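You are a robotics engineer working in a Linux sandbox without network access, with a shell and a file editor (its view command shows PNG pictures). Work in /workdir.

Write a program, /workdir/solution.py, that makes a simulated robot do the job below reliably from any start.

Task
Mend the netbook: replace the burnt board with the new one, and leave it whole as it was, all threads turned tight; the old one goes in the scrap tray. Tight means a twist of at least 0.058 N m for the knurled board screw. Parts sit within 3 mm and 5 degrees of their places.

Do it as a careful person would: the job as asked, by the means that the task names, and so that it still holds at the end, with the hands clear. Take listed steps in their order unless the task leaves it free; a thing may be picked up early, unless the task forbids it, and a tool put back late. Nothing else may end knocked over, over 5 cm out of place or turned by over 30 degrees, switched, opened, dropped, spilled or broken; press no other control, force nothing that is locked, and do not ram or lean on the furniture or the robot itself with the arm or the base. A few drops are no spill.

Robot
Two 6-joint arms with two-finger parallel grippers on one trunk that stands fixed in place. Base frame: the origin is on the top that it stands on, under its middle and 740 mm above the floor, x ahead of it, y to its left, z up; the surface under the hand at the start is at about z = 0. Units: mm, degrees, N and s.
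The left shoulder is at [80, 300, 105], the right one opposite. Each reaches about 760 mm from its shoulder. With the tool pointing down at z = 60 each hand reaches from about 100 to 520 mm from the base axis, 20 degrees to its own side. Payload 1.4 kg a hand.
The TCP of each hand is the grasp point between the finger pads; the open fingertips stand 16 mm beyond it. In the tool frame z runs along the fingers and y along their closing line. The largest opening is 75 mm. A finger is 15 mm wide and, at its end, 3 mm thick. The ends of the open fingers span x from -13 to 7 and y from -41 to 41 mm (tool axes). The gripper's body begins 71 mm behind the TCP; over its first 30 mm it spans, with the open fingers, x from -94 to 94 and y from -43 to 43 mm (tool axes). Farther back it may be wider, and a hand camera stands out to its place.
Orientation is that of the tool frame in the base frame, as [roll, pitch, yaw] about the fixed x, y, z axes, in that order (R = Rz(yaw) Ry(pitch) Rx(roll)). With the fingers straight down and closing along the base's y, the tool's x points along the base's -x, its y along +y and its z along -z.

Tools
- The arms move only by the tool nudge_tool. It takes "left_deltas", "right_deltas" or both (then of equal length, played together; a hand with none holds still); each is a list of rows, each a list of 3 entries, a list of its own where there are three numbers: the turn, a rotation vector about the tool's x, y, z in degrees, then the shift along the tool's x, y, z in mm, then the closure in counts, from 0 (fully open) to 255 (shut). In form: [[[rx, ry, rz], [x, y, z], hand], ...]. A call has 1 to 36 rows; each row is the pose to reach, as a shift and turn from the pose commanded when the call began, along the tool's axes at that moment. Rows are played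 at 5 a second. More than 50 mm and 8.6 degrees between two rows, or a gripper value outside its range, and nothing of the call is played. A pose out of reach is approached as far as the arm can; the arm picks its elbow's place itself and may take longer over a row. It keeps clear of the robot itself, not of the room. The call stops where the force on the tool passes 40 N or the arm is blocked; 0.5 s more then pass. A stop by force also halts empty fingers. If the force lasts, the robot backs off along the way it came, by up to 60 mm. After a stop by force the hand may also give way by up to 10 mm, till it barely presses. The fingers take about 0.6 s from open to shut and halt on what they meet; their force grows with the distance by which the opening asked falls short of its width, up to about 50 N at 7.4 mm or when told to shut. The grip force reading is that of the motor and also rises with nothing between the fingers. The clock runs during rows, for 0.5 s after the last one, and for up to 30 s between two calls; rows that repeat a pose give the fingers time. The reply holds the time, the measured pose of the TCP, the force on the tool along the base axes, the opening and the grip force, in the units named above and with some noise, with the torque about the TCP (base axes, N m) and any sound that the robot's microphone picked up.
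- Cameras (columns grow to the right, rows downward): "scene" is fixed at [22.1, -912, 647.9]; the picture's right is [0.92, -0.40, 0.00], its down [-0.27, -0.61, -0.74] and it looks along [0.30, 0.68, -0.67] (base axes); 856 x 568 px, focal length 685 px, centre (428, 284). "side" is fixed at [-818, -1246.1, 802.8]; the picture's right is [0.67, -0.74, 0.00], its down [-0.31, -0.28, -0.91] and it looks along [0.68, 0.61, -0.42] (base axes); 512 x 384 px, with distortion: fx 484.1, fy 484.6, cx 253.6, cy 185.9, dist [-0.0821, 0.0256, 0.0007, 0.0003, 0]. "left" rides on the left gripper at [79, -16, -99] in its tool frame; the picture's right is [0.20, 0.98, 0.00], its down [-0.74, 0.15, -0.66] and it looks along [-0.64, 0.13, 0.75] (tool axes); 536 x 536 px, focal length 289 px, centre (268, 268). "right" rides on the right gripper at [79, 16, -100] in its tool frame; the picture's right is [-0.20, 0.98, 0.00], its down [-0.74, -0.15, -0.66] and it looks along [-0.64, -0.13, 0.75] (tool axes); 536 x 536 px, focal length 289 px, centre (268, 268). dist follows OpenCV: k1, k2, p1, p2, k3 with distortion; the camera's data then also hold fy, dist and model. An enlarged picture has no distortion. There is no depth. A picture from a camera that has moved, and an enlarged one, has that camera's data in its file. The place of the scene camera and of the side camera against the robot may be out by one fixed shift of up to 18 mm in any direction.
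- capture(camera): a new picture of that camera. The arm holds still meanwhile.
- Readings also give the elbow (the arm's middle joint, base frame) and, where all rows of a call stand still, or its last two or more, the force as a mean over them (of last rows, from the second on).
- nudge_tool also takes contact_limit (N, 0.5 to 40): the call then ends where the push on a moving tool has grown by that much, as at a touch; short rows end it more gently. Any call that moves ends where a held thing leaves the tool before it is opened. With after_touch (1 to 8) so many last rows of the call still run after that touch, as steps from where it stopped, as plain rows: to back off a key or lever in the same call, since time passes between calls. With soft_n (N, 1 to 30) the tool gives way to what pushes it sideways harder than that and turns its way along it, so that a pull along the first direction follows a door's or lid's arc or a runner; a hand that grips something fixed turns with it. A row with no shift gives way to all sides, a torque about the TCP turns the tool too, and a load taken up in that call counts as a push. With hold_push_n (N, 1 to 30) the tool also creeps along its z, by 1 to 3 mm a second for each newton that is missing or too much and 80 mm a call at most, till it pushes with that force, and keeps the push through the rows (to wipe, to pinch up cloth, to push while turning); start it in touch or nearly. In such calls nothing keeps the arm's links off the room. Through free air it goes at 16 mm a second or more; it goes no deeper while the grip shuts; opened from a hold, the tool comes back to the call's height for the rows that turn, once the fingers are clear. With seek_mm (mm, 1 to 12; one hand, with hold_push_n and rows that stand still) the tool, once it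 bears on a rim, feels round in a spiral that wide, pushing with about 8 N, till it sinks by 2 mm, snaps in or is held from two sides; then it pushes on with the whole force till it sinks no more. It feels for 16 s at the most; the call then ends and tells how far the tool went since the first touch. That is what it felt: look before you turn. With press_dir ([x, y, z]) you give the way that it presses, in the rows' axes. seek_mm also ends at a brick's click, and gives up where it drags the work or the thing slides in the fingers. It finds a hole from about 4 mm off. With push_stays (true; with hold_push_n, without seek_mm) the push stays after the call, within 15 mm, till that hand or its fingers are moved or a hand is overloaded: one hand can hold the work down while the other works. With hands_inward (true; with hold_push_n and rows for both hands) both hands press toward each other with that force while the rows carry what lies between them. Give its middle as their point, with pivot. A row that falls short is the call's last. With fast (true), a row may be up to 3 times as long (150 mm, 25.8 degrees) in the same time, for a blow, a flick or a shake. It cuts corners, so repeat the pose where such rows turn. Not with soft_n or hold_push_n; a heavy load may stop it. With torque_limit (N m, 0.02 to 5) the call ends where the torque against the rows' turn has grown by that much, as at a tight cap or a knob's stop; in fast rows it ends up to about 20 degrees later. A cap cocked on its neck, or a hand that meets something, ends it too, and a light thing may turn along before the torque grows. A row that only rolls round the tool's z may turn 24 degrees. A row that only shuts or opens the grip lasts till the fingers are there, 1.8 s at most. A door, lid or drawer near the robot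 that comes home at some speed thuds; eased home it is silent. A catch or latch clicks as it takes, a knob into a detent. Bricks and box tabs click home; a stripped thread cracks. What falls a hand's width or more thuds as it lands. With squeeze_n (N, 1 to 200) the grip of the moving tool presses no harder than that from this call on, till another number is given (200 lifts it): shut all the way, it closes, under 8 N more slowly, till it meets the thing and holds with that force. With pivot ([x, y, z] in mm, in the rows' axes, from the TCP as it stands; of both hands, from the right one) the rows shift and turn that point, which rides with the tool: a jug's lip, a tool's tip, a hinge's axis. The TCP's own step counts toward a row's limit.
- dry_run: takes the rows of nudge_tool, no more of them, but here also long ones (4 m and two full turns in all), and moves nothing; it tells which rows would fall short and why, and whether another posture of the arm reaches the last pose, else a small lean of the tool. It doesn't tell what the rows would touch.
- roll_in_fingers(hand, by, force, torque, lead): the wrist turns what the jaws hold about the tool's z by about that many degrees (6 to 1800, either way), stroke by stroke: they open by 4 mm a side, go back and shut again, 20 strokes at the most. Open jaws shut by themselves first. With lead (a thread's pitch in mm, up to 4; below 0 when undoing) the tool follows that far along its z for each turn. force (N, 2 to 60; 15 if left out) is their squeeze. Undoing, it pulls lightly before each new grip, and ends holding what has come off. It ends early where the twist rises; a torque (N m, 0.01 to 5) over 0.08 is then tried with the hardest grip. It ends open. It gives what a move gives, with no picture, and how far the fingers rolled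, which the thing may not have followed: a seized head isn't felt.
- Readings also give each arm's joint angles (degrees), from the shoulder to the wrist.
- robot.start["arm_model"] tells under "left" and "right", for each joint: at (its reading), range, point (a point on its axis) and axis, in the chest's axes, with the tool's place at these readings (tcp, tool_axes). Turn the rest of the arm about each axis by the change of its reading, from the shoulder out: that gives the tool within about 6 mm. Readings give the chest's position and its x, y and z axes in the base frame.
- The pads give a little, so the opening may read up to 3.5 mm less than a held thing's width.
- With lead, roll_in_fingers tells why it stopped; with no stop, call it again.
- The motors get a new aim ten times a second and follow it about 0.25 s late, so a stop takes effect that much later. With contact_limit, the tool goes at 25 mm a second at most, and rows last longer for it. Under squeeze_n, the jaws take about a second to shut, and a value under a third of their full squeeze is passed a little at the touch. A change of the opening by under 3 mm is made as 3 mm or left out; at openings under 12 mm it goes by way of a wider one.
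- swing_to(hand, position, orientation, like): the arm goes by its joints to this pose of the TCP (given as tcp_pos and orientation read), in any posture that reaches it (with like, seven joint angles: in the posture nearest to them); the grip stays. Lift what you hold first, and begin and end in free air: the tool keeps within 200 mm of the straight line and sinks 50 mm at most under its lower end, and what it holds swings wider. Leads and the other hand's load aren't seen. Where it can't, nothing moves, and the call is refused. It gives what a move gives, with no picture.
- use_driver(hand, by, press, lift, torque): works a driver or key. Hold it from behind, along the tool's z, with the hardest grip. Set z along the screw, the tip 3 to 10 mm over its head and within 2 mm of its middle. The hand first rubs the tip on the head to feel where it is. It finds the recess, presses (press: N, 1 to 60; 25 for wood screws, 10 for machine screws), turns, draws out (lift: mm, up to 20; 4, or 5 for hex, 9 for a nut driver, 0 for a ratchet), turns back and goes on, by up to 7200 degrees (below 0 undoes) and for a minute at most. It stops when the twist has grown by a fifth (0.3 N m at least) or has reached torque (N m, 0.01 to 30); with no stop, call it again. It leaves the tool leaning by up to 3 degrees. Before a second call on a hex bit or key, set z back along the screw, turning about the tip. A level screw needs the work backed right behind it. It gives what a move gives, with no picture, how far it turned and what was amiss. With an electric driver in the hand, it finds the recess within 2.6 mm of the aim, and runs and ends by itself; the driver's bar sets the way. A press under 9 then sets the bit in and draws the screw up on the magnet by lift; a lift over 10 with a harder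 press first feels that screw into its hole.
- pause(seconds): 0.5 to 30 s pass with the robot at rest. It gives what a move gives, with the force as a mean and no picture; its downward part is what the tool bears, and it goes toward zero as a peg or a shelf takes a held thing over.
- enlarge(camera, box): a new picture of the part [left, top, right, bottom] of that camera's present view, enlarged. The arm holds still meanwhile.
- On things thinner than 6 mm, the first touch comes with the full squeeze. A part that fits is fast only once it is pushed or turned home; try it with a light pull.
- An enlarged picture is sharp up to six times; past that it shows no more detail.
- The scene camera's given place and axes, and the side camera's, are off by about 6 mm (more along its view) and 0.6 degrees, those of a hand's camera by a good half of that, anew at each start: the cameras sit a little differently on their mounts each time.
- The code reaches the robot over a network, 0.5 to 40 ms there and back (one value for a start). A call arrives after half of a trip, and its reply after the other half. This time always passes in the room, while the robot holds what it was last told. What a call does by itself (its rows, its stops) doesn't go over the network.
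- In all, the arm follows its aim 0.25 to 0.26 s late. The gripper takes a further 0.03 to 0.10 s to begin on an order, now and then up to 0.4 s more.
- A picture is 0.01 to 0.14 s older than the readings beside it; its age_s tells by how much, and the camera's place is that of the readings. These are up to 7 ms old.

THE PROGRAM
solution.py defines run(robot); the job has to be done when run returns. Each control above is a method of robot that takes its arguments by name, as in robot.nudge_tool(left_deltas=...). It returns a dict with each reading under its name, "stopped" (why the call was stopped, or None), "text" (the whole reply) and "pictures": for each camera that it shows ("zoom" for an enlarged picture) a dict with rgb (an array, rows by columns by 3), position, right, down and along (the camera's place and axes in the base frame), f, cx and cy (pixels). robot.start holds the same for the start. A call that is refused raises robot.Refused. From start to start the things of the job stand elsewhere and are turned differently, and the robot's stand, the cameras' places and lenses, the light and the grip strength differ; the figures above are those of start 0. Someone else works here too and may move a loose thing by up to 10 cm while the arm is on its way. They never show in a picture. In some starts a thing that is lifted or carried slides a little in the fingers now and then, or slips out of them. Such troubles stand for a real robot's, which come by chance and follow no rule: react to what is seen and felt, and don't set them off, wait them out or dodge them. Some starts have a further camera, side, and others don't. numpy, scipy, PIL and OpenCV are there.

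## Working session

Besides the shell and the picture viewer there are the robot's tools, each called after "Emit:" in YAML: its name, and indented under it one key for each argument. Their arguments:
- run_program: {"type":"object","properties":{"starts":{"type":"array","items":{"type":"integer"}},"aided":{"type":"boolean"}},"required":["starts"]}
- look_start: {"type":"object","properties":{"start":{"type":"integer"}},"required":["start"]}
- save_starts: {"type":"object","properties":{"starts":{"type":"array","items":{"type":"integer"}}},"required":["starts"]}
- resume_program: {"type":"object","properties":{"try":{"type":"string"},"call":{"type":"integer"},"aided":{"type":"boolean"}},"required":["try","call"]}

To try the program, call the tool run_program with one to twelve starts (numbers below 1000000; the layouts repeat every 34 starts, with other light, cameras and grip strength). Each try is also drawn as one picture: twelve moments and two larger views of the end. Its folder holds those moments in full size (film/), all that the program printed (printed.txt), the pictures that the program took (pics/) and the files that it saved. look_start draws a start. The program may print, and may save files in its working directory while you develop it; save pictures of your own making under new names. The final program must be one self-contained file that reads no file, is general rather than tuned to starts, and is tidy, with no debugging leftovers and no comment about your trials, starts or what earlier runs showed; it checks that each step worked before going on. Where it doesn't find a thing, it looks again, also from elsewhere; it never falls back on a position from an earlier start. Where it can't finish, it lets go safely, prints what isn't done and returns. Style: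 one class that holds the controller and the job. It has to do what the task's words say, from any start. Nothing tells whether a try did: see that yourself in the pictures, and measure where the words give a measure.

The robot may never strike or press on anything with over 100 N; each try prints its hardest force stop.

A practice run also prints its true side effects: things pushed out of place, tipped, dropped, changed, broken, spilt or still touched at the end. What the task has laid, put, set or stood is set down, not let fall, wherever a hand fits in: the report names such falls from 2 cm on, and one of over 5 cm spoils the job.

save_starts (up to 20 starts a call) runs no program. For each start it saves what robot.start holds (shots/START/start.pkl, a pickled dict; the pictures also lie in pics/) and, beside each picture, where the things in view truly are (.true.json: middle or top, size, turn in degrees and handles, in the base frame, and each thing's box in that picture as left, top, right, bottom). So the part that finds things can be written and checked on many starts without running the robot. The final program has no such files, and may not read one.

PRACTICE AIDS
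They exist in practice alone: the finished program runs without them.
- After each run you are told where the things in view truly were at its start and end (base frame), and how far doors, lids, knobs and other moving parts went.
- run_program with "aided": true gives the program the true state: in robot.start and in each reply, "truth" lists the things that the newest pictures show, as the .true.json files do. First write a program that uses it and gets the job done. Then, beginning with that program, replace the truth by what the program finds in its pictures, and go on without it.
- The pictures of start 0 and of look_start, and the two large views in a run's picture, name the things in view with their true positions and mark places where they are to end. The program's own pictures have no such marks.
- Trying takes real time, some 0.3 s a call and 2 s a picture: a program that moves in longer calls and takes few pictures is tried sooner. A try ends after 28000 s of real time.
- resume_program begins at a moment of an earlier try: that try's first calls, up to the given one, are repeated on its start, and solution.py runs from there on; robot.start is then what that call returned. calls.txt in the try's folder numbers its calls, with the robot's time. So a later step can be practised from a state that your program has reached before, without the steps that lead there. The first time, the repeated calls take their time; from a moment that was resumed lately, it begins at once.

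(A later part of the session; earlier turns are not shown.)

```bash
cd /workdir; cat src/d_control.py src/e_looking.py
```

```text
# ----------------------------------------------------------------------------- robot and job

MOVING_JOINTS = [0, 1, 3, 4, 5, 6]
WIDEST, ROUND_HEAD = 75.0, 19.0   # openings of the fingers
CRUISE, CLEARANCE = 64.0, 48.0    # the heights of the tool and of all it carries, on their way
STROKE = 225.0                    # the wrist's turn for each grip on a screw
MAP_RADIUS, MAP_CELL = 480, 4     # the map of bare table round the shoulder
BESIDE = (0, 4.2)                 # where a screw's tip feels for the surface, and then for its hole
SEARCH = [(0, 0), (0, 0), (0.9, 0), (-0.9, 0), (0, 0.9), (0, -0.9), (1.8, 0), (-1.8, 0)]
# Places to look at, by their distance and bearing from the shoulder, which together show the whole work area.
LOOKOUTS = [(430, 30), (390, 50), (340, 66), (220, 62), (230, 25), (400, -50), (280, -70), (195, -70),
            (195, -115), (310, -105)]
MORE_LOOKOUTS = [(410, -80), (520, -35), (200, -30), (300, -10), (520, 42), (520, 60)]


class NetbookRepair:
    """The controller of the right arm, and the job."""

    def __init__(self, robot):
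        self.robot = robot
        start = robot.start
        model = start['arm_model']['right']
        chest = rigid(start['chest position'])
        chest[:3, :3] = Rotation.from_matrix(np.transpose(start['chest axes'])).as_matrix()
        axes = np.array(model['axis'])[MOVING_JOINTS] @ chest[:3, :3].T
        self.axes = axes / norm(axes, axis=1, keepdims=True)
        self.anchors = apply(chest, model['point'])[MOVING_JOINTS]
        self.ranges = np.array(model['range'])[MOVING_JOINTS]
        self.home_joints = np.array(model['at'])[MOVING_JOINTS]
        self.home = chest @ self.frame(model['tcp'], model['tool_axes'])
        self.take(start)
        self.command = self.read
        self.opening = WIDEST
        picture = start['pictures']['right']
        self.lens = {key: picture[key] for key in ('f', 'cx', 'cy')}
        self.mount = inv(self.read) @ self.frame(picture['position'],
                                                 [picture[key] for key in ('right', 'down', 'along')])
        self.base = np.eye(4)
        self.offsets = np.zeros(6)
        self.play = np.zeros(6)
        self.sag = np.zeros(6)
        self.samples = []
        self.table_tint = None
        self.map_middle = None
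        self.bare = np.zeros((2 * MAP_RADIUS // MAP_CELL + 1,) * 2, bool)
        self.netbook = thing('netbook', {'outline': CASE}, pose=np.eye(4))
        self.battery = thing('battery', BATTERY, pose=BATTERY['seat'], seated=True)
        self.cooler = thing('cooler', COOLER, pose=COOLER['seat'], seated=True)
        self.burnt = thing('burnt board', BOARD, pose=BOARD['seat'], seated=True)
        self.new = thing('new board', BOARD)
        self.parts = [self.battery, self.cooler, self.burnt, self.new]
        self.rack, self.tray = thing('screw rack', RACK), thing('scrap tray', TRAY)
        self.screws = [thing(name + ' screw', SCREW, index=index)
                       for index, name in enumerate(('first', 'second', 'third'))]
        self.load, self.grip, self.held_width = None, None, 0

    # ------------------------------------------------------------------------ kinematics

    @staticmethod
    def frame(position, axes):
        return rigid(position, Rotation.from_matrix(np.transpose(axes)).as_rotvec(degrees=True))

    def chain(self, joints):
        """The tool's pose in the base frame at these joint angles, and its change per degree of each."""
        pose, axes, anchors = np.eye(4), [], []
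        for axis, anchor, angle in zip(self.axes, self.anchors, joints - self.home_joints):
            axes.append(pose[:3, :3] @ axis)
            anchors.append(apply(pose, anchor))
            pose = pose @ rigid(anchor, axis * angle) @ rigid(-anchor)
        pose = pose @ self.home
        return pose, np.c_[np.radians(np.cross(axes, pose[:3, 3] - anchors)), axes].T

    def solve(self, pose, seed=None):
        """The joint angles for a tool pose in the base frame; the seed, if any, where the arm is too short."""
        x, y, _ = apply(pose @ inv(self.home), self.anchors[5]) - self.anchors[0]
        swing = np.degrees(np.arctan2(y, x))
        joints = np.array((swing, 20, 90, 70, 90, wrap(swing - yaw_of(pose))) if seed is None else seed, float)
        for _ in range(30):
            reached, slope = self.chain(joints)
            miss = gap(pose, reached)
            if norm(miss) < 1e-3:
                return joints
            step = np.linalg.solve(slope.T @ slope + 1e-5 * np.eye(6), slope.T @ miss)
            joints += step / max(1, np.abs(step).max() / 20)
        if seed is None:
            raise RuntimeError('a pose is out of reach')
        return seed

    def joints_for(self, target):
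        """The readings of the joints at which the hand truly has this pose."""
        return self.solve(inv(self.base) @ target) - self.offsets - self.play

    def freedom(self, target):
        """How many degrees the joint that is nearest to its end has left at this pose."""
        try:
            joints = self.joints_for(target)
        except RuntimeError:
            return -90.0
        return min(np.min(joints - self.ranges[:, 0]), np.min(self.ranges[:, 1] - joints), joints[2] - 25)

    @property
    def hand(self):
        """The true pose of the tool."""
        return self.base @ self.chain(self.joints + self.offsets + self.play)[0]

    @property
    def shoulder(self):
        return apply(self.base, self.anchors[0])[:2]

    def bearing(self, point):
        x, y = point[:2] - self.shoulder
        return np.degrees(np.arctan2(y, x))

    def polar(self, pose):
        """A tool pose as distance and bearing from the shoulder, height, yaw from that bearing, and lean."""
        bearing = self.bearing(pose[:3, 3])
        lean = gap(inv(downward(0, 0, 0, yaw_of(pose))) @ pose, np.eye(4))[3:]
        return np.r_[norm(pose[:2, 3] - self.shoulder), bearing, pose[2, 3], wrap(yaw_of(pose) - bearing), lean]

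    def from_polar(self, radius, bearing, z, turn=0, *lean):
        return flat(*self.shoulder, 0, bearing) @ downward(radius, 0, z, turn) @ rigid(turn=lean or (0, 0, 0))

    def learn(self, hand):
        """Take in that the tool truly has this pose: refit the joints' zeros and the robot's place."""
        if all(norm(self.joints - joints) > 6 for joints, _ in self.samples):
            self.samples.append((self.joints, hand))
            trust = np.array([2, 2, 3, 6, 6, 6.0])
            prior = np.c_[np.diag([1, 1, 0.7, 0.3, 0.5, 0.5]), np.zeros((6, 4))]
            for _ in range(3):
                slopes, misses = [prior], [-prior[:, :6] @ self.offsets]
                for joints, seen in self.samples:
                    pose, slope = self.chain(joints + self.offsets)
                    slopes.append(trust[:, None] * np.c_[slope, np.eye(6, 3), slope[:, 0]])
                    misses.append(trust * gap(inv(self.base) @ seen, pose))
                step = np.linalg.lstsq(np.vstack(slopes), np.concatenate(misses), rcond=None)[0]
                self.offsets = self.offsets + step[:6]
                self.base = (self.base @ rigid(self.anchors[0] + step[6:9], self.axes[0] * step[9])
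                             @ rigid(-self.anchors[0]))
        self.settle(hand)

    def settle(self, hand):
        """Put what the arm's model doesn't explain of this true pose down to the play in its gears."""
        modelled = self.joints + self.offsets
        self.play = self.solve(inv(self.base) @ hand, modelled) - modelled

    # ---------------------------------------------------------------------------- motion

    def take(self, reply):
        self.reply = reply
        turn = Rotation.from_euler('xyz', reply['right_orientation'], degrees=True).as_rotvec(degrees=True)
        self.read = rigid(reply['right_tcp_pos'], turn)
        self.joints = self.solve(self.read, np.array(reply['right_joint angles'])[MOVING_JOINTS])
        self.width = reply['right_width']
        self.upthrust = reply['right_contact_force'][2]

    def rows(self, poses):
        """The rows that lead through these poses of the readings' frame; their turns count on past half a turn."""
        closure = int(round(255 * (1 - self.opening / WIDEST)))
        rows, before = [], np.zeros(3)
        for pose in poses:
            shift, turn = np.split(gap(inv(self.command) @ pose, np.eye(4)), 2)
            before = turn * (1 - 360 / norm(turn)) if norm(turn - before) > 180 else turn
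            rows.append([before.round(3).tolist(), shift.round(3).tolist(), closure])
        return rows

    def send(self, poses, **limits):
        """Play these poses. A lost load is an error, and so is a stop unless a torque limit asks for it."""
        for first in range(0, len(poses), 36):
            batch = poses[first:first + 36]
            self.take(self.robot.nudge_tool(right_deltas=self.rows(batch), **limits))
            stop = self.reply['stopped']
            if 'out of reach' in self.reply['text'] and norm(gap(batch[-1], self.read)) > 12:
                stop = stop or 'a pose is out of reach'
            self.command = self.read if stop else batch[-1]
            if self.load:
                self.load.pose = self.hand @ self.grip
                if self.width < self.held_width - 3:
                    lost, self.load = self.load, None
                    raise RuntimeError('the %s slipped out of the fingers' % lost.name)
            if stop and 'torque_limit' not in limits:
                raise RuntimeError(stop)

    @property
    def lag(self):
        """By how much each joint trails its command."""
        return self.solve(self.command, self.joints + self.sag) - self.joints

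    @staticmethod
    def straight(start, end, stride):
        step = gap(end, start)
        count = int(max(norm(step[:3]) / stride, norm(step[3:]) / 7)) + 1
        return [moved(start, step * k / count) for k in range(1, count + 1)]

    def aim_for(self, target, lead=0):
        """The pose to command so that the hand truly gets to the target."""
        return self.chain(np.clip(self.joints_for(target) + self.sag + lead, *self.ranges.T))[0]

    def move(self, target, stride=10.0):
        """Go in a straight line, at most a stride in each row."""
        self.send(self.straight(self.command, self.aim_for(target), stride))

    def creep(self, target):
        """Make a small correction, leading each joint by what its friction holds it back."""
        needed = self.solve(self.aim_for(target), self.joints) - self.sag - self.joints
        drag = self.lag - self.sag
        lead = np.where(drag * needed > 0, drag, 0.55 * drag)
        self.send(self.straight(self.command, self.aim_for(target, np.clip(lead, -1.5, 1.5)), 12))

    def cleared(self, pose):
        """A pose on the way, raised over what lies on the table and pulled back from the leaflet behind the netbook."""
        points = np.vstack([HAND] + ([apply(self.grip, np.vstack(self.load.solids))] if self.load else []))
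        x, _, z = apply(pose, points).T
        lift = max(0, CLEARANCE + (0.5 * tilt_of(self.grip) if self.load else 0) - z.min())
        return flat(min(0, 105 - np.max(x - 0.35 * (z + lift))), 0, lift) @ pose

    def drawn_in(self, pose):
        """A pose on the way, brought nearer if the arm is too short for it."""
        radius, *rest = self.polar(pose)
        while radius > 350 and self.freedom(self.from_polar(radius, *rest)) < 0:
            radius -= 5
        return self.from_polar(radius, *rest)

    def route(self, target):
        """The poses to command so as to go up to a safe height, round the shoulder, and down to the target."""
        up, over = (raised(pose, max(0, CRUISE - pose[2, 3])) for pose in (self.hand, target))
        first, last = self.polar(up), self.polar(over)
        radius, bearing, _, turn = (last - first)[:4]
        count = int(np.abs([radius / 25, bearing / 5, turn / 12, (bearing + turn) / 6.5]).max()) + 1
        swing = [self.from_polar(*place) for place in np.linspace(first, last, count + 1)]
        if self.samples and norm(gap(over, up)[:2]) > 110:
            swing = [self.cleared(pose) for pose in swing]
        poses = [self.command]
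        for pose, stride in [(up, 12), *((pose, 40) for pose in swing), (over, 25), (target, 12)]:
            aim = self.aim_for(pose if pose is target else self.drawn_in(pose))
            if norm(gap(aim, poses[-1])) > 0.01:
                poses += self.straight(poses[-1], aim, stride)
        return poses[1:] + poses[-1:]

    def clears_body(self, target):
        """Whether the arm gets to the target without meeting the robot; close to it, the robot is asked."""
        x, y, _ = apply(inv(self.base), target[:3, 3]) - self.anchors[0]
        if np.hypot(x, y) > 270 and (x > 130 or y < 0):
            return True
        return 'fall short' not in self.robot.dry_run(right_deltas=self.rows(self.route(target)[::-3][::-1]))['text']

    def travel(self, target):
        self.play = np.zeros(6)
        self.send(self.route(target))
        self.sag += 0.15 * (self.lag - self.sag)

    def press(self, push, depth):
        """Go straight down, by depth at the most, until the tool pushes this hard. Tells whether a catch took."""
        floor, idle = self.hand[2, 3] - depth, np.clip(self.upthrust, 0, 4) + 1
        while (self.upthrust < idle + push and self.hand[2, 3] > floor
               and self.read[2, 3] - self.command[2, 3] < 5 + push):
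            self.send([raised(self.command, -1.5)])
            if any(sound in (self.reply.get('heard') or '') for sound in ('snap', 'click')):
                return True
        return False

    def relax(self):
        self.send(self.straight(self.command, self.chain(self.joints + self.sag)[0], 10))

    def fingers(self, opening, **limits):
        self.opening = opening
        self.send([self.command], **limits)

    # --------------------------------------------------------------------------- looking

    def look(self, at=None, zoom=1.0):
        """A picture from the hand, whole or enlarged round a point, with the gripper masked."""
        hand = self.hand
        if at is None:
            picture = self.robot.capture(camera='right')['pictures']['right']
        else:
            half = np.array([self.lens['cx'], self.lens['cy']])
            local = apply(inv(hand @ self.mount), at)
            middle = np.clip(half + self.lens['f'] * local[:2] / local[2], half / zoom, 2 * half - half / zoom)
            box = np.r_[middle - half / zoom, middle + half / zoom].round().astype(int).tolist()
            picture = self.robot.enlarge(camera='right', box=box)['pictures']['zoom']
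        view = make_view(picture, hand @ self.mount)
        for sign in (-1, 1):
            for part in (FINGER[1:7], np.vstack([FINGER[[0, 1, 6, 7]], FINGER_ROOT])):
                hide(view, apply(hand, finger(part, sign, self.width)))
        hide(view, apply(hand, corners(-43, 0, 104, 130, -95, -69)))
        return view

    def look_at(self, x, y, turn=0):
        """Go to where this place on the table is in plain view, and take a picture; None if out of reach."""
        for short, lean in product((0, 45, 90), (0, 10, -10, 20, -20, 30, 40)):
            pose = (flat(x, y, 0, self.bearing((x, y))) @ downward(-short, 0, 0, turn) @ rigid(turn=(0, -lean, 0))
                    @ rigid((-10, 0, -110)))
            if self.freedom(pose) > 3 and pose[0, 3] < (100 if lean < 30 else 170) and self.clears_body(pose):
                self.travel(pose)
                if self.opening < WIDEST and not self.load:
                    self.fingers(WIDEST)
                return self.look()
        return None

    def calibrate_camera(self):
        """Find how the camera sits on the hand, from the outline of the open fingers."""
        view = self.look(apply(self.hand, (0, 0, -10)), 1.6)
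        view.camera = self.mount
        view.hidden[:] = 0
        outline, _, normals, _ = in_sight(view, fingers_outline(self.width), np.eye(4))
        shade = cv2.GaussianBlur(np.log(view.image.mean(axis=2) + 10), (0, 0), 2)
        shifts = np.mgrid[-15:15.1:1.5, -9:9.1:1.5, -15:15.1:1.5].reshape(3, -1).T
        pixels = project(view, outline[:, :3] + shifts[:, None])[0]
        contrast = sample(shade, pixels + 5 * normals) - sample(shade, pixels - 5 * normals)
        shift = shifts[np.clip(contrast, -0.5, 0.5).mean(axis=1).argmax()]
        found = fit(view, fingers_outline(self.width), rigid(shift), (10, 0.4), 3, self.mount[:3, 3])
        if found.share > 0.8:
            self.mount = inv(found.pose) @ self.mount
        return found.share > 0.8

    def take_bearings(self, view, landmark, slack=(1.5, 0.7), reach=4):
        """Correct the hand's pose, and the view's, by the netbook or by the rack."""
        outline, share = placed(landmark.pose, landmark.outline), 0.75
        if landmark is self.netbook:
            seated = [part for part in self.parts if part.seated]
            outline, share = np.vstack([in_sight(behind(view, seated), outline, np.eye(4))[0]]
                                       + [placed(part.pose, part.outline) for part in seated]), 0.4
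        found = best_fit(view, outline, np.eye(4), slack, reach, self.hand[:3, 3])
        hand = inv(found.pose) @ self.hand
        landmark.missed = found.share < share or found.count < 40 or norm(gap(hand, self.hand)) > 3 * reach
        if landmark.missed:
            raise RuntimeError('the %s is not seen where it should be' % landmark.name)
        (self.learn if found.count > 350 else self.settle)(hand)
        view.camera = self.hand @ self.mount

    def refit(self, view, item):
        """Correct the pose of a thing that is near where it was last seen, or that has slid in the fingers."""
        guesses = [item.pose]
        if item is self.load:
            guesses += [self.hand @ rigid((0, 0, 18), (0, tilt, 0)) @ rigid((0, 0, -12)) @ self.grip
                        for tilt in (0, -10, 10, -20, 20)]
        for guess in guesses:
            found = best_fit(view, item.outline, guess, (2 * item.grain, 1.5), 4 * item.grain, detail=0.8 * item.grain)
            if found.share > 0.75 * item.match and found.count >= 30:
                item.pose = found.pose
                return
        raise RuntimeError('the %s is not where it was last seen' % item.name)

    def observe(self, item=None, landmark=None):
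        """Take a picture, and correct by it the poses of the load, of the hand against a landmark, and of a thing."""
        view = self.look(apply(self.rack.pose, (0, 0, self.rack.face)), 2.3) if landmark is self.rack else self.look()
        view = behind(view, [screw for screw in self.screws if screw.pose is not None])
        if self.load:
            if hasattr(self.load, 'seat'):
                self.refit(view, self.load)
                self.grip = inv(self.hand) @ self.load.pose
            view = behind(view, [self.load])
        if landmark:
            self.take_bearings(view, landmark)
        if self.load:
            self.load.pose = self.hand @ self.grip
        if item:
            self.refit(view, item)
        return view

    def spot(self, view, item, middle):
        """The pose of a thing that is anywhere near this middle in the picture, or None."""
        cell, detail = 2 * item.grain, 0.8 * item.grain
        if hasattr(item, 'seat'):
            heights, yaws, slack = (0, 11, 22), range(-180, 180, 4), (6, 5)
        else:
            heights, yaws, slack = (0,), range(-90, 90, 4), (8, 8, 0.7, 0.3, 0.3, 6)
        guesses = [pose for z in heights
                   for pose in candidates(view, item.outline, z, item.face, middle, 220, yaws, 2 * cell, cell)]
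        fits = [fit(view, item.outline, pose, slack, 4 + 2 * cell, detail=detail)
                for pose in guesses + [item.pose] * (item.pose is not None)]
        fits = [best_fit(view, item.outline, found.pose, slack, 2 * cell, detail=detail)
                for found in fits if found.share > 0.25]
        for found in sorted(fits, key=lambda found: -found.count):
            if (found.share > item.match and found.count > 0.25 * len(item.outline) and -12 < found.pose[2, 3] < 40
                    and self.looks_like(view, item, found.pose)):
                return found.pose
        return None

    def looks_like(self, view, item, pose):
        """The tray is red, and only the new board is as green round its three power chips as elsewhere."""
        if item is self.tray:
            walls = apply(pose, rectangle(RED, 0, 0, 124, 150, 14)[:, :3])
            against_red, against_blue = tint_at(view, walls, np.median)
            return against_red < -0.5 and against_blue < 0.4
        if item is self.new or item is self.burnt:
            chips, whole = (tint_at(view, apply(pose, grid.reshape(3, -1).T))[0]
                            for grid in (np.mgrid[-38:-13:2, 12:31:2, 1.6:2], np.mgrid[-46:47:4, -60:61:4, 1.6:2]))
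            return chips > 0.23 * whole > 0 if item is self.new else chips < 0.23 * whole
        return True

    def lookouts(self, polar):
        return [self.shoulder + radius * flat(yaw=angle)[:2, 0] for radius, angle in polar]

    def find(self, item):
        """Look for a thing where it was last seen, then farther and farther off, until it is in plain view."""
        places = self.lookouts(LOOKOUTS + MORE_LOOKOUTS)
        if item.pose is not None:
            places += [item.pose[:2, 3] + shift for shift in ((0, 0), (-80, 0), (80, 0), (0, -80), (0, 80))]
        looks = list(product((0, 50, -50), places))
        if item.pose is not None:
            looks.sort(key=lambda look: 2 * abs(look[0]) + norm(look[1] - item.pose[:2, 3]))
        for turn, place in looks:
            for near in (50, 30, 30):
                view = self.look_at(*place, turn)
                pose = view and self.spot(view, item, place)
                if pose is None:
                    break
                if norm(pose[:2, 3] - place) < near:
                    item.pose = pose
                    return
                place = pose[:2, 3]
        raise RuntimeError('the %s is nowhere to be seen' % item.name)

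    def find_rack(self):
        """Find the rack, which stands level and looks the same from both ends."""
        before = 0 if self.rack.pose is None else yaw_of(self.rack.pose)
        self.find(self.rack)
        self.rack.pose = flat(*self.rack.pose[:2, 3], 0, before + wrap(2 * (yaw_of(self.rack.pose) - before)) / 2)
        self.rack.missed = False

    def update_map(self, view):
        """Note where the picture shows bare table."""
        image, valid = top_view(view, 0, self.map_middle, MAP_RADIUS, MAP_CELL)
        bare = valid & (norm(tint(image) - self.table_tint, axis=2) < 0.2)
        cells = np.moveaxis(np.indices(bare.shape), 0, 2) * MAP_CELL - MAP_RADIUS + self.map_middle
        slant = norm(cells - view.camera[:2, 3], axis=2) / view.camera[2, 3]
        self.bare = np.where(valid & (slant < 0.7), bare, self.bare | bare & (slant < 1.6))

    def room_at(self, points, part, planned=()):
        """How far these points are from all but bare table and this part, with other parts at planned poses."""
        def cells(places):
            return (places[..., :2] - self.map_middle + MAP_RADIUS) / MAP_CELL

        bare = cv2.medianBlur(self.bare.astype(np.uint8), 3)
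        known = [(item, item.pose) for item in self.parts + [self.rack, self.tray]
                 if item is not part and item.pose is not None]
        for item, pose in [*known, *planned]:
            hull = cv2.convexHull(cells(apply(pose, np.vstack(item.solids)))[:, ::-1].round().astype(np.int32))
            cv2.fillConvexPoly(bare, hull, 0)
        room = MAP_CELL * cv2.distanceTransform(bare, cv2.DIST_L2, 5)
        return map_coordinates(room, np.moveaxis(cells(points), -1, 0), order=1)
```

```bash
cd /workdir; cat dev/harness.py dev/x.py dev/x_stress.py dev/x3.py dev/build.sh dev/trouble.sh dev/tr.sh; ls dev; df -h . | tail -1
```

```text
# ======== development harness
import pickle, time, os, traceback, sys
np.set_printoptions(precision=2,suppress=True,linewidth=220)
TR=open('trace.txt','w',buffering=1); SPY=[None]
def tr(*a): print(SPY[0].n,*a,file=TR)
class Spy:
    def __init__(s,robot,n=0): s._r=robot; s.start=robot.start; s.Refused=robot.Refused; s.n=n; s.log=[]; s.job=None; s.truth=None; SPY[0]=s
    def __getattr__(s,name):
        def call(**k):
            j=s.job; cmd=j.command.copy(); s.n+=1
            r=getattr(s._r,name)(**k); s.truth=r.get('truth')
            e=dict(n=s.n,name=name,args=k,cmd=cmd,reply={a:b for a,b in r.items() if a not in('pictures','text') and not a.startswith('left')})
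            if r.get('heard') or r.get('stopped'): tr('!!',r.get('heard'),r.get('stopped'))
            odd=[l for l in r['text'].split('\n') if l and not l.startswith(('left_','right_','clock','chest','right joints allow','heard'))]
            if odd and name not in ('capture','enlarge') and 'every row' not in odd[0]: tr('??',odd)
            if r.get('pictures'):
                p=dict(list(r['pictures'].values())[0]); os.makedirs('v',exist_ok=True); cv2.imwrite('v/%d.jpg'%s.n,p.pop('rgb')[...,::-1],[cv2.IMWRITE_JPEG_QUALITY,96,cv2.IMWRITE_JPEG_SAMPLING_FACTOR,0x111111])
                e.update(pic=p,hand=j.hand,mount=j.mount,joints=j.joints,width=j.width)
            s.log.append(e); return r
        return call
    def true(s,name): return [(t['centre'],t['yaw'],t['tilt']) for t in s.truth or [] if name in t['name'] and 'centre' in t]
def P6(T): return None if T is None else np.r_[T[:3,3],tilt_of(T),yaw_of(T)]
FITS=[]
_fit=fit
def fit(*a,**k):
    f=_fit(*a,**k); FITS.append('%d/%.2f'%(f.count,f.share)); return f
_best=best_fit
def best_fit(*a,**k):
    n=len(FITS); f=_best(*a,**k); first=FITS[n]; del FITS[n:]; s='%d/%.2f'%(f.count,f.share); FITS.append(s if s==first else first+'>'+s); return f
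def traced(name,after):
    if not hasattr(NetbookRepair,name): return
    orig=getattr(NetbookRepair,name)
    def w(j,*a,**k):
        n=len(FITS); pre=SimpleNamespace(hand=j.hand,grip=j.grip,n=SPY[0].n,poses=[getattr(x,'pose',None) for x in a])
        try: r=orig(j,*a,**k)
        except RuntimeError as e: tr('  ',name,'FAILED',e,FITS[n:][-6:]); raise
        tr('  ',name,*after(j,pre,a,r,' '.join(FITS[n:][-3:]))); return r
    setattr(NetbookRepair,name,w)
traced('calibrate_camera',lambda j,p,a,r,f:(f,j.mount[:3,3]))
traced('take_bearings',lambda j,p,a,r,f:(f,gap(j.hand,p.hand),'at',P6(j.hand)))
traced('refit',lambda j,p,a,r,f:(a[1].name,f,gap(a[1].pose,p.poses[1]),'at',P6(a[1].pose)))
traced('spot',lambda j,p,a,r,f:(a[1].name,r is not None,f,P6(r) if r is not None else ''))
traced('see_head',lambda j,p,a,r,f:(f,gap(a[0].pose,p.poses[0]),'at',P6(a[0].pose),'grip',j.grip[:3,3] if j.load else ''))
traced('line_up',lambda j,p,a,r,f:('calls',SPY[0].n-p.n,gap(a[0](),j.hand)))
traced('press',lambda j,p,a,r,f:(a,'calls',SPY[0].n-p.n,gap(j.hand,p.hand)[:3],'F',j.reply['right_contact_force'],'over %.1f'%(j.read[2,3]-j.command[2,3]),r))
traced('travel',lambda j,p,a,r,f:(P6(a[0]),'miss',gap(a[0],j.hand)[:3],'lag',j.lag,'F',j.reply['right_contact_force']))
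traced('hold',lambda j,p,a,r,f:(a[0].name,j.width,j.reply['right_finger_force']))
traced('roll',lambda j,p,a,r,f:(P6(j.hand),j.width,j.reply['right_finger_force'],'F',j.reply['right_contact_force'],'Mz',j.reply['right_moment'][2],'t',j.reply['clock']))
traced('choose_place',lambda j,p,a,r,f:(P6(r),j.room_at(apply(r,footprint(j.load)),j.load).min()))
traced('twist',lambda j,p,a,r,f:(r,'calls',SPY[0].n-p.n,'undone %.2f'%a[0].undone,setattr(a[0],'twist',r) or ''))
_print=print
def print(*a,**k):
    _print(*a,**k)
    if not k: tr('PRINT',*a)
traced('lift_screw',lambda j,p,a,r,f:(r,))
def checkpoint(job,label):
    pickle.dump({k:v for k,v in vars(job).items() if k!='robot'},open('state_%d.pkl'%job.robot.n,'wb')); tr('## checkpoint',label,'t',job.reply['clock'])
def session(robot,body,resume=None):
    spy=Spy(robot,resume[1] if resume else 0)
    if resume:
        job=NetbookRepair.__new__(NetbookRepair); vars(job).update(pickle.load(open('/workdir/runs/%s/state_%d.pkl'%resume,'rb'))); job.robot=spy
        for items,m in (([job.battery],BATTERY),([job.cooler],COOLER),([job.burnt,job.new],BOARD),([job.rack],RACK),([job.tray],TRAY),(job.screws,SCREW)):
            for it in items: vars(it).update(m)
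    else: job=NetbookRepair(spy)
    spy.job=job; t=time.time()
    try: body(job)
    except Exception: print(traceback.format_exc()[-200:]); tr(traceback.format_exc())
    checkpoint(job,'end'); pickle.dump(spy.log,open('log.pkl','wb')); print('real time',round(time.time()-t),'cpu',round(time.process_time()))
def whole(j,until=None,skip=()):
    j.done=getattr(j,'done',[])
    for step in j.steps():
        if step[0] in j.done or any(s in step[0] for s in skip): continue
        tr('====',step[0])
        if not j.attempt(*step): print('GAVE UP at',step[0]); checkpoint(j,'gave up'); j.attempt('withdrawing',j.withdraw); return
        j.done.append(step[0]); checkpoint(j,'after '+step[0])
        if until and until in step[0]: return
    j.withdraw(); print('mended; twists',[round(float(getattr(s,'twist',0)),3) for s in j.screws])
def run(robot): session(robot,whole)
def inject(j,kinds,p=.6):
    """dev only: let loads fall on their way"""
    rng=np.random.default_rng(); spy=j.robot; done=set()
    plain=Spy.__getattr__(spy,'nudge_tool')
    def nudge_tool(right_deltas,**k):
        rows=right_deltas; step=len(getattr(j,'done',[]))
        if j.load and any(x in j.load.name for x in kinds) and len(rows)>=8 and norm(rows[-1][1])>100 and step not in done:
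            done.add(step)
            if rng.random()<p:
                n=int(rng.integers(3,min(len(rows),22))); rows=[list(r) for r in rows[:n+1]]
                for r in rows[-2:]: r[2]=int(255*(1-(j.width+9)/75))
                plain(right_deltas=rows); tr('INJECT drop',j.load.name)
                r=dict(plain(right_deltas=[[[0,0,0],[0,0,0],255]])); r['stopped']='dropped'; return r
        return plain(right_deltas=rows,**k)
    spy.nudge_tool=nudge_tool
def run(robot): session(robot,lambda j:(inject(j,['board','cooler','battery'],.7),whole(j)))
#!/bin/bash
# usage: build.sh [extra dev files...]
cd /workdir; cat src/*.py "$@" > solution.py; python3 -m py_compile solution.py
#!/bin/bash
# trouble.sh run pattern before after
grep -B${3:-6} -A${4:-2} "PRINT.*$2" /workdir/runs/$1/trace.txt | sed -e 's/  */ /g; s/\[ /[/g; s/take_bearings/tb/; s/ lag \[[^]]*\]//' | cut -c1-150
#!/bin/bash
# tr.sh run from to [grep -v pattern]
awk -v a=$2 -v b=$3 '$1>=a && $1<=b' /workdir/runs/$1/trace.txt | grep -v "${4:-xxxxx}" | sed -e 's/  */ /g; s/\[ /[/g; s/take_bearings/tb/' | cut -c1-150
arm1.py
arm2.py
ba.py
ba1.pkl
ba2.pkl
ba2.py
bat.py
boardfeat.py
build.sh
calls.py
colour.pkl
colour.py
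common.py
ed.py
events.py
fing.pkl
fing.py
fing2.py
harness.py
lag.py
leaf.py
lib0.py
lying.py
m2.py
m3.py
margins.py
mont.py
o1.py
off.py
ortho.py
past.py
r1.pkl
r1.py
r2.py
r3.py
reach.py
refine.py
room.py
room2.py
shares.py
showmap.py
src_026
src_031
src_034
src_old
stiff.py
summ.py
t1.py
t2.py
t3.py
t4.py
t5.py
t6.py
t7.py
t8.py
t9.py
tilt.py
tools.py
tr.sh
trouble.sh
x.py
x1.py
x2.py
x3.py
x4.py
x5.py
x6.py
x7.py
x8.py
x_drop.py
x_stress.py
/dev/vda        252G   24G   58G  30% /
```

```bash
cd /workdir; cat runs/035_start25/printed.txt; dev/trouble.sh 035_start25 "come down" 14 3
```

```text
Trouble in taking the battery out: the battery slipped out of the fingers.
Trouble in taking the cooler off: the cooler slipped out of the fingers.
Trouble in tightening the second screw: the hand has come down on something.
Trouble in tightening the second screw: the hand has come down on something.
Trouble in fitting the cooler: the cooler slipped out of the fingers.
Trouble in fitting the battery: the battery slipped out of the fingers.
Trouble in fitting the battery: the battery slipped out of the fingers.
mended; twists [0.12, 0.131, 0.093]
real time 1168 cpu 75
756 tb 364/0.67 [-1.48 3.56 0.15 0.32 0.17 0.34] at [70.71 113.94 33.15 3.16 132.13]
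758 tb 363/0.68 [0.7 1.62 0.6 0.41 -0.28 0.21] at [70.67 113.57 33.13 3.49 132.26]
760 tb 362/0.69 [0.35 -1.41 -0.19 -0.32 0.01 -0.04] at [71.09 98.39 32.65 0.69 130.87]
762 tb 355/0.68 [0.2 -3. -0.29 -0.21 0.07 -0.38] at [71.76 94.04 32.81 1.41 130.57]
764 tb 355/0.68 [0.32 -1. 0.18 -0.2 -0.05 -0.17] at [71.42 96.98 32.94 1.22 131.1 ]
766 tb 358/0.67 [-0.26 0.81 -0.03 0.13 -0.04 0.15] at [72.71 103.4 34.63 0.53 131.65]
766 line_up calls 11 [-0.94 -2.53 -0.7 -0.53 0.06 -0.36]
767 see_head 56/1.00 56/1.00 [0.02 0.02 0.13 -0. -0. 27.67] at [72.25 100.37 29.66 0. -112.35] grip 
768 roll [71.91 98.76 33.8 0.5 -92.44] 8.1 56.9 F [3.1, -1.3, 6.4] Mz 0.07 t 876.5
769 roll [74.93 113.34 33.19 3.58 131.95] 18.9 0.1 F [1.7, 7.7, 8.6] Mz -0.08 t 879.4
770 tb 354/0.67 [-1.19 3.82 0.16 0.28 0.14 0.35] at [73.74 117.16 33.35 3.84 132.28]
772 tb 351/0.68 [0.64 1.34 0.06 0.27 -0.18 0.12] at [73.66 116.89 33.5 4.37 132.23]
774 tb 348/0.67 [-0.04 0.34 0.55 0.16 -0.09 0.11] at [73.58 116.77 33.46 4.77 131.95]
775 line_up FAILED the hand has come down on something ['354/0.67', '351/0.68', '348/0.67']
775 PRINT Trouble in tightening the second screw: the hand has come down on something.
776 travel [71.77 100.87 53.7 0. 131.52] miss [-0.88 0.88 1.72] F [-1.1, -0.7, 1.3]
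778 tb 389/0.68 [-0.47 0.32 1.27 0.39 -0.26 0.13] at [72.18 100.41 53.24 0.64 132. ]
778 line_up calls 1 [-0.41 0.46 -3.54 -0.62 0.15 -0.49]
779 see_head 56/1.00 56/1.00 [-0.01 0.04 0.47 -0. -0. -36.11] at [72.22 100.38 29.29 0. -36.11] grip 
781 tb 360/0.68 [0.64 -0.15 0.16 0.06 0.05 0.04] at [72.32 100.01 32.64 0.24 132.04]
783 tb 358/0.67 [-0.15 -0.3 -0.29 0.06 -0.05 -0.08] at [71.83 100.59 32.82 0.1 131.65]
783 line_up calls 3 [-0.06 0.28 0.88 -0.1 -0.03 -0.13]
784 see_head 56/1.00 56/1.00 [0.04 0.03 -0.02 -0. -0. 0.13] at [72.27 100.4 29.27 0. -35.98] grip 
785 roll [72.09 100.2 32.88 0.59 -91.91] 8.1 56.7 F [5.7, 0.0, 4.2] Mz 0.05 t 894.4
786 roll [74.65 113.62 33.14 3.33 132.19] 18.9 0.1 F [2.2, 7.6, 6.1] Mz -0.07 t 897.4
787 tb 369/0.70 [-0.65 3.98 0.03 0.15 0. 0.39] at [74. 117.6 33.17 3.48 132.57]
789 tb 359/0.69 [0.34 1.66 0.29 0.25 -0.13 0.23] at [73.72 117.3 33.36 4.33 132.98]
791 tb 342/0.67 [-0.11 0.15 0.6 0.16 -0.08 0.09] at [74.01 116.93 33.65 5.22 131.6 ]
792 line_up FAILED the hand has come down on something ['369/0.70', '359/0.69', '342/0.67']
792 PRINT Trouble in tightening the second screw: the hand has come down on something.
793 travel [71.77 100.87 53.7 0. 131.57] miss [-0.19 0.78 1.12] F [-4.3, -0.8, 0.5]
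795 tb 385/0.67 [-0.61 0.02 1.09 0.25 -0.22 0.08] at [71.35 100.21 53.67 0.54 131.77]
795 line_up calls 1 [0.42 0.66 -3.97 -0.51 -0.17 -0.21]
```

```bash
cd /workdir; grep -n "twist\|====" runs/035_start25/trace.txt | tail -22; dev/trouble.sh 035_start21 "does not sit" 14 10
```

```text
112:132 ==== undoing the first screw
181:203 ==== storing the first screw
203:241 ==== undoing the second screw
270:309 ==== storing the second screw
296:354 ==== undoing the third screw
362:419 ==== storing the third screw
386:462 ==== scrapping the burnt board
407:492 ==== fitting the new board
432:521 ==== setting the first screw
468:575 ==== tightening the first screw
543:641    twist 0.12 calls 14 undone -0.09 
545:641 ==== setting the second screw
582:699 ==== tightening the second screw
707:832    twist 0.03900000000000001 calls 27 undone -0.10 
731:857    twist 0.13083333333333333 calls 16 undone -0.10 
733:857 ==== setting the third screw
773:921 ==== tightening the third screw
851:992    twist 0.09333333333333335 calls 11 undone -0.07 
853:992 ==== fitting the cooler
907:1063 ==== fitting the battery
966:1141 ==== the last check
974:1145 PRINT mended; twists [0.12, 0.131, 0.093]
572 refit new board 301/0.89 [0.04 -0.02 -0. 0.17 0.1 0.01] at [36.64 49.47 40.27 0.61 0.57]
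572 tb 129/0.54>156/0.65 [0.63 0.73 0.44 0.12 -0.5 -0.15] at [45.08 64.41 58.86 16.7 90.33]
574 refit new board 295/0.87 [-0. -0.02 0.03 0.11 -0.06 -0.01] at [36.38 50.54 24.1 0.63 0.21]
574 tb 150/0.65 [0.53 0.07 -0.48 0.26 0.02 0.21] at [44.77 64.81 41.74 16.64 90.33]
576 refit new board 288/0.85 [0.01 0.01 -0.03 -0.1 -0.02 0.01] at [35.89 49.37 21.93 0.44 0.22]
576 tb 141/0.61 [0.03 0.92 -0.29 0.07 -0.15 0.13] at [43.88 64.53 39.69 16.98 90.25]
578 refit new board 284/0.84 [-0.01 -0. 0.01 0.05 0.02 -0. ] at [34.94 47.98 22.82 0.15 -0.09]
578 tb 155/0.63 [0.34 0.37 -0.54 -0.2 0.15 0.12] at [43.23 62.71 40.24 17.78 89.94]
578 line_up calls 5 [-0.28 -0.37 0.74 0.32 -0.06 -0.02]
584 press (4, 14) calls 6 [-0.49 -0.64 -7.34] F [2.3, 2.0, 6.4] over 0.5 False
585 refit new board 296/0.87 [0.07 0.04 -0.1 0.16 -0.28 0.02] at [34.82 47.65 14.93 0.35 -0.05]
585 tb 157/0.66 [-0.24 0.49 0.45 0.18 -0.12 0.12] at [42.5 62.56 33.34 17.7 89.95]
589 tb 199/0.57 [0.72 -1.33 0.93 -1.09 0.3 -0.1 ] at [44.62 62.66 62.16 18.79 90.06]
589 refit new board 315/0.87 [1.05 -0.96 1.46 -0.34 0.25 0.16] at [35.81 47.41 16.87 0.43 0.22]
589 PRINT Trouble in fitting the new board: the new board does not sit in its place.
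590 travel [45.75 48.46 110. 0. 6.01] miss [-0.06 1.41 1.84] F [0.2, 0.2, -1.1]
592 spot new board True 392/0.86 136/0.30 392/0.86 [34.77 46.89 15.29 0.32 -0.4 ]
593 travel [42.79 59.06 65.57 0.32 -90.4 ] miss [0.37 0.5 1.61] F [5.3, 0.0, 1.1]
594 refit new board 358/0.80 [0.3 0.46 -0.32 -0.23 0.12 0.03] at [35.07 47.35 14.97 0.09 -0.37]
596 refit new board 293/0.80 [-1.14 0.73 -0.8 -0.1 0.24 0.15] at [33.93 48.08 14.17 0.17 -0.21]
598 refit new board 301/0.79 [0.81 0.12 0.81 0.03 -0.12 0.08] at [34.74 48.21 14.99 0.06 -0.13]
598 line_up calls 3 [1.59 -0.02 1.43 -0.29 0.07 0.03]
600 refit new board 287/0.78 [-0.45 0.47 -0.44 -0.07 -0.05 0.05] at [34.29 48.67 14.55 0.12 -0.08]
600 line_up calls 1 [-0.04 -0.3 -1.69 -0.26 0.03 -0.02]
601 hold new board 11.2 35.4
```

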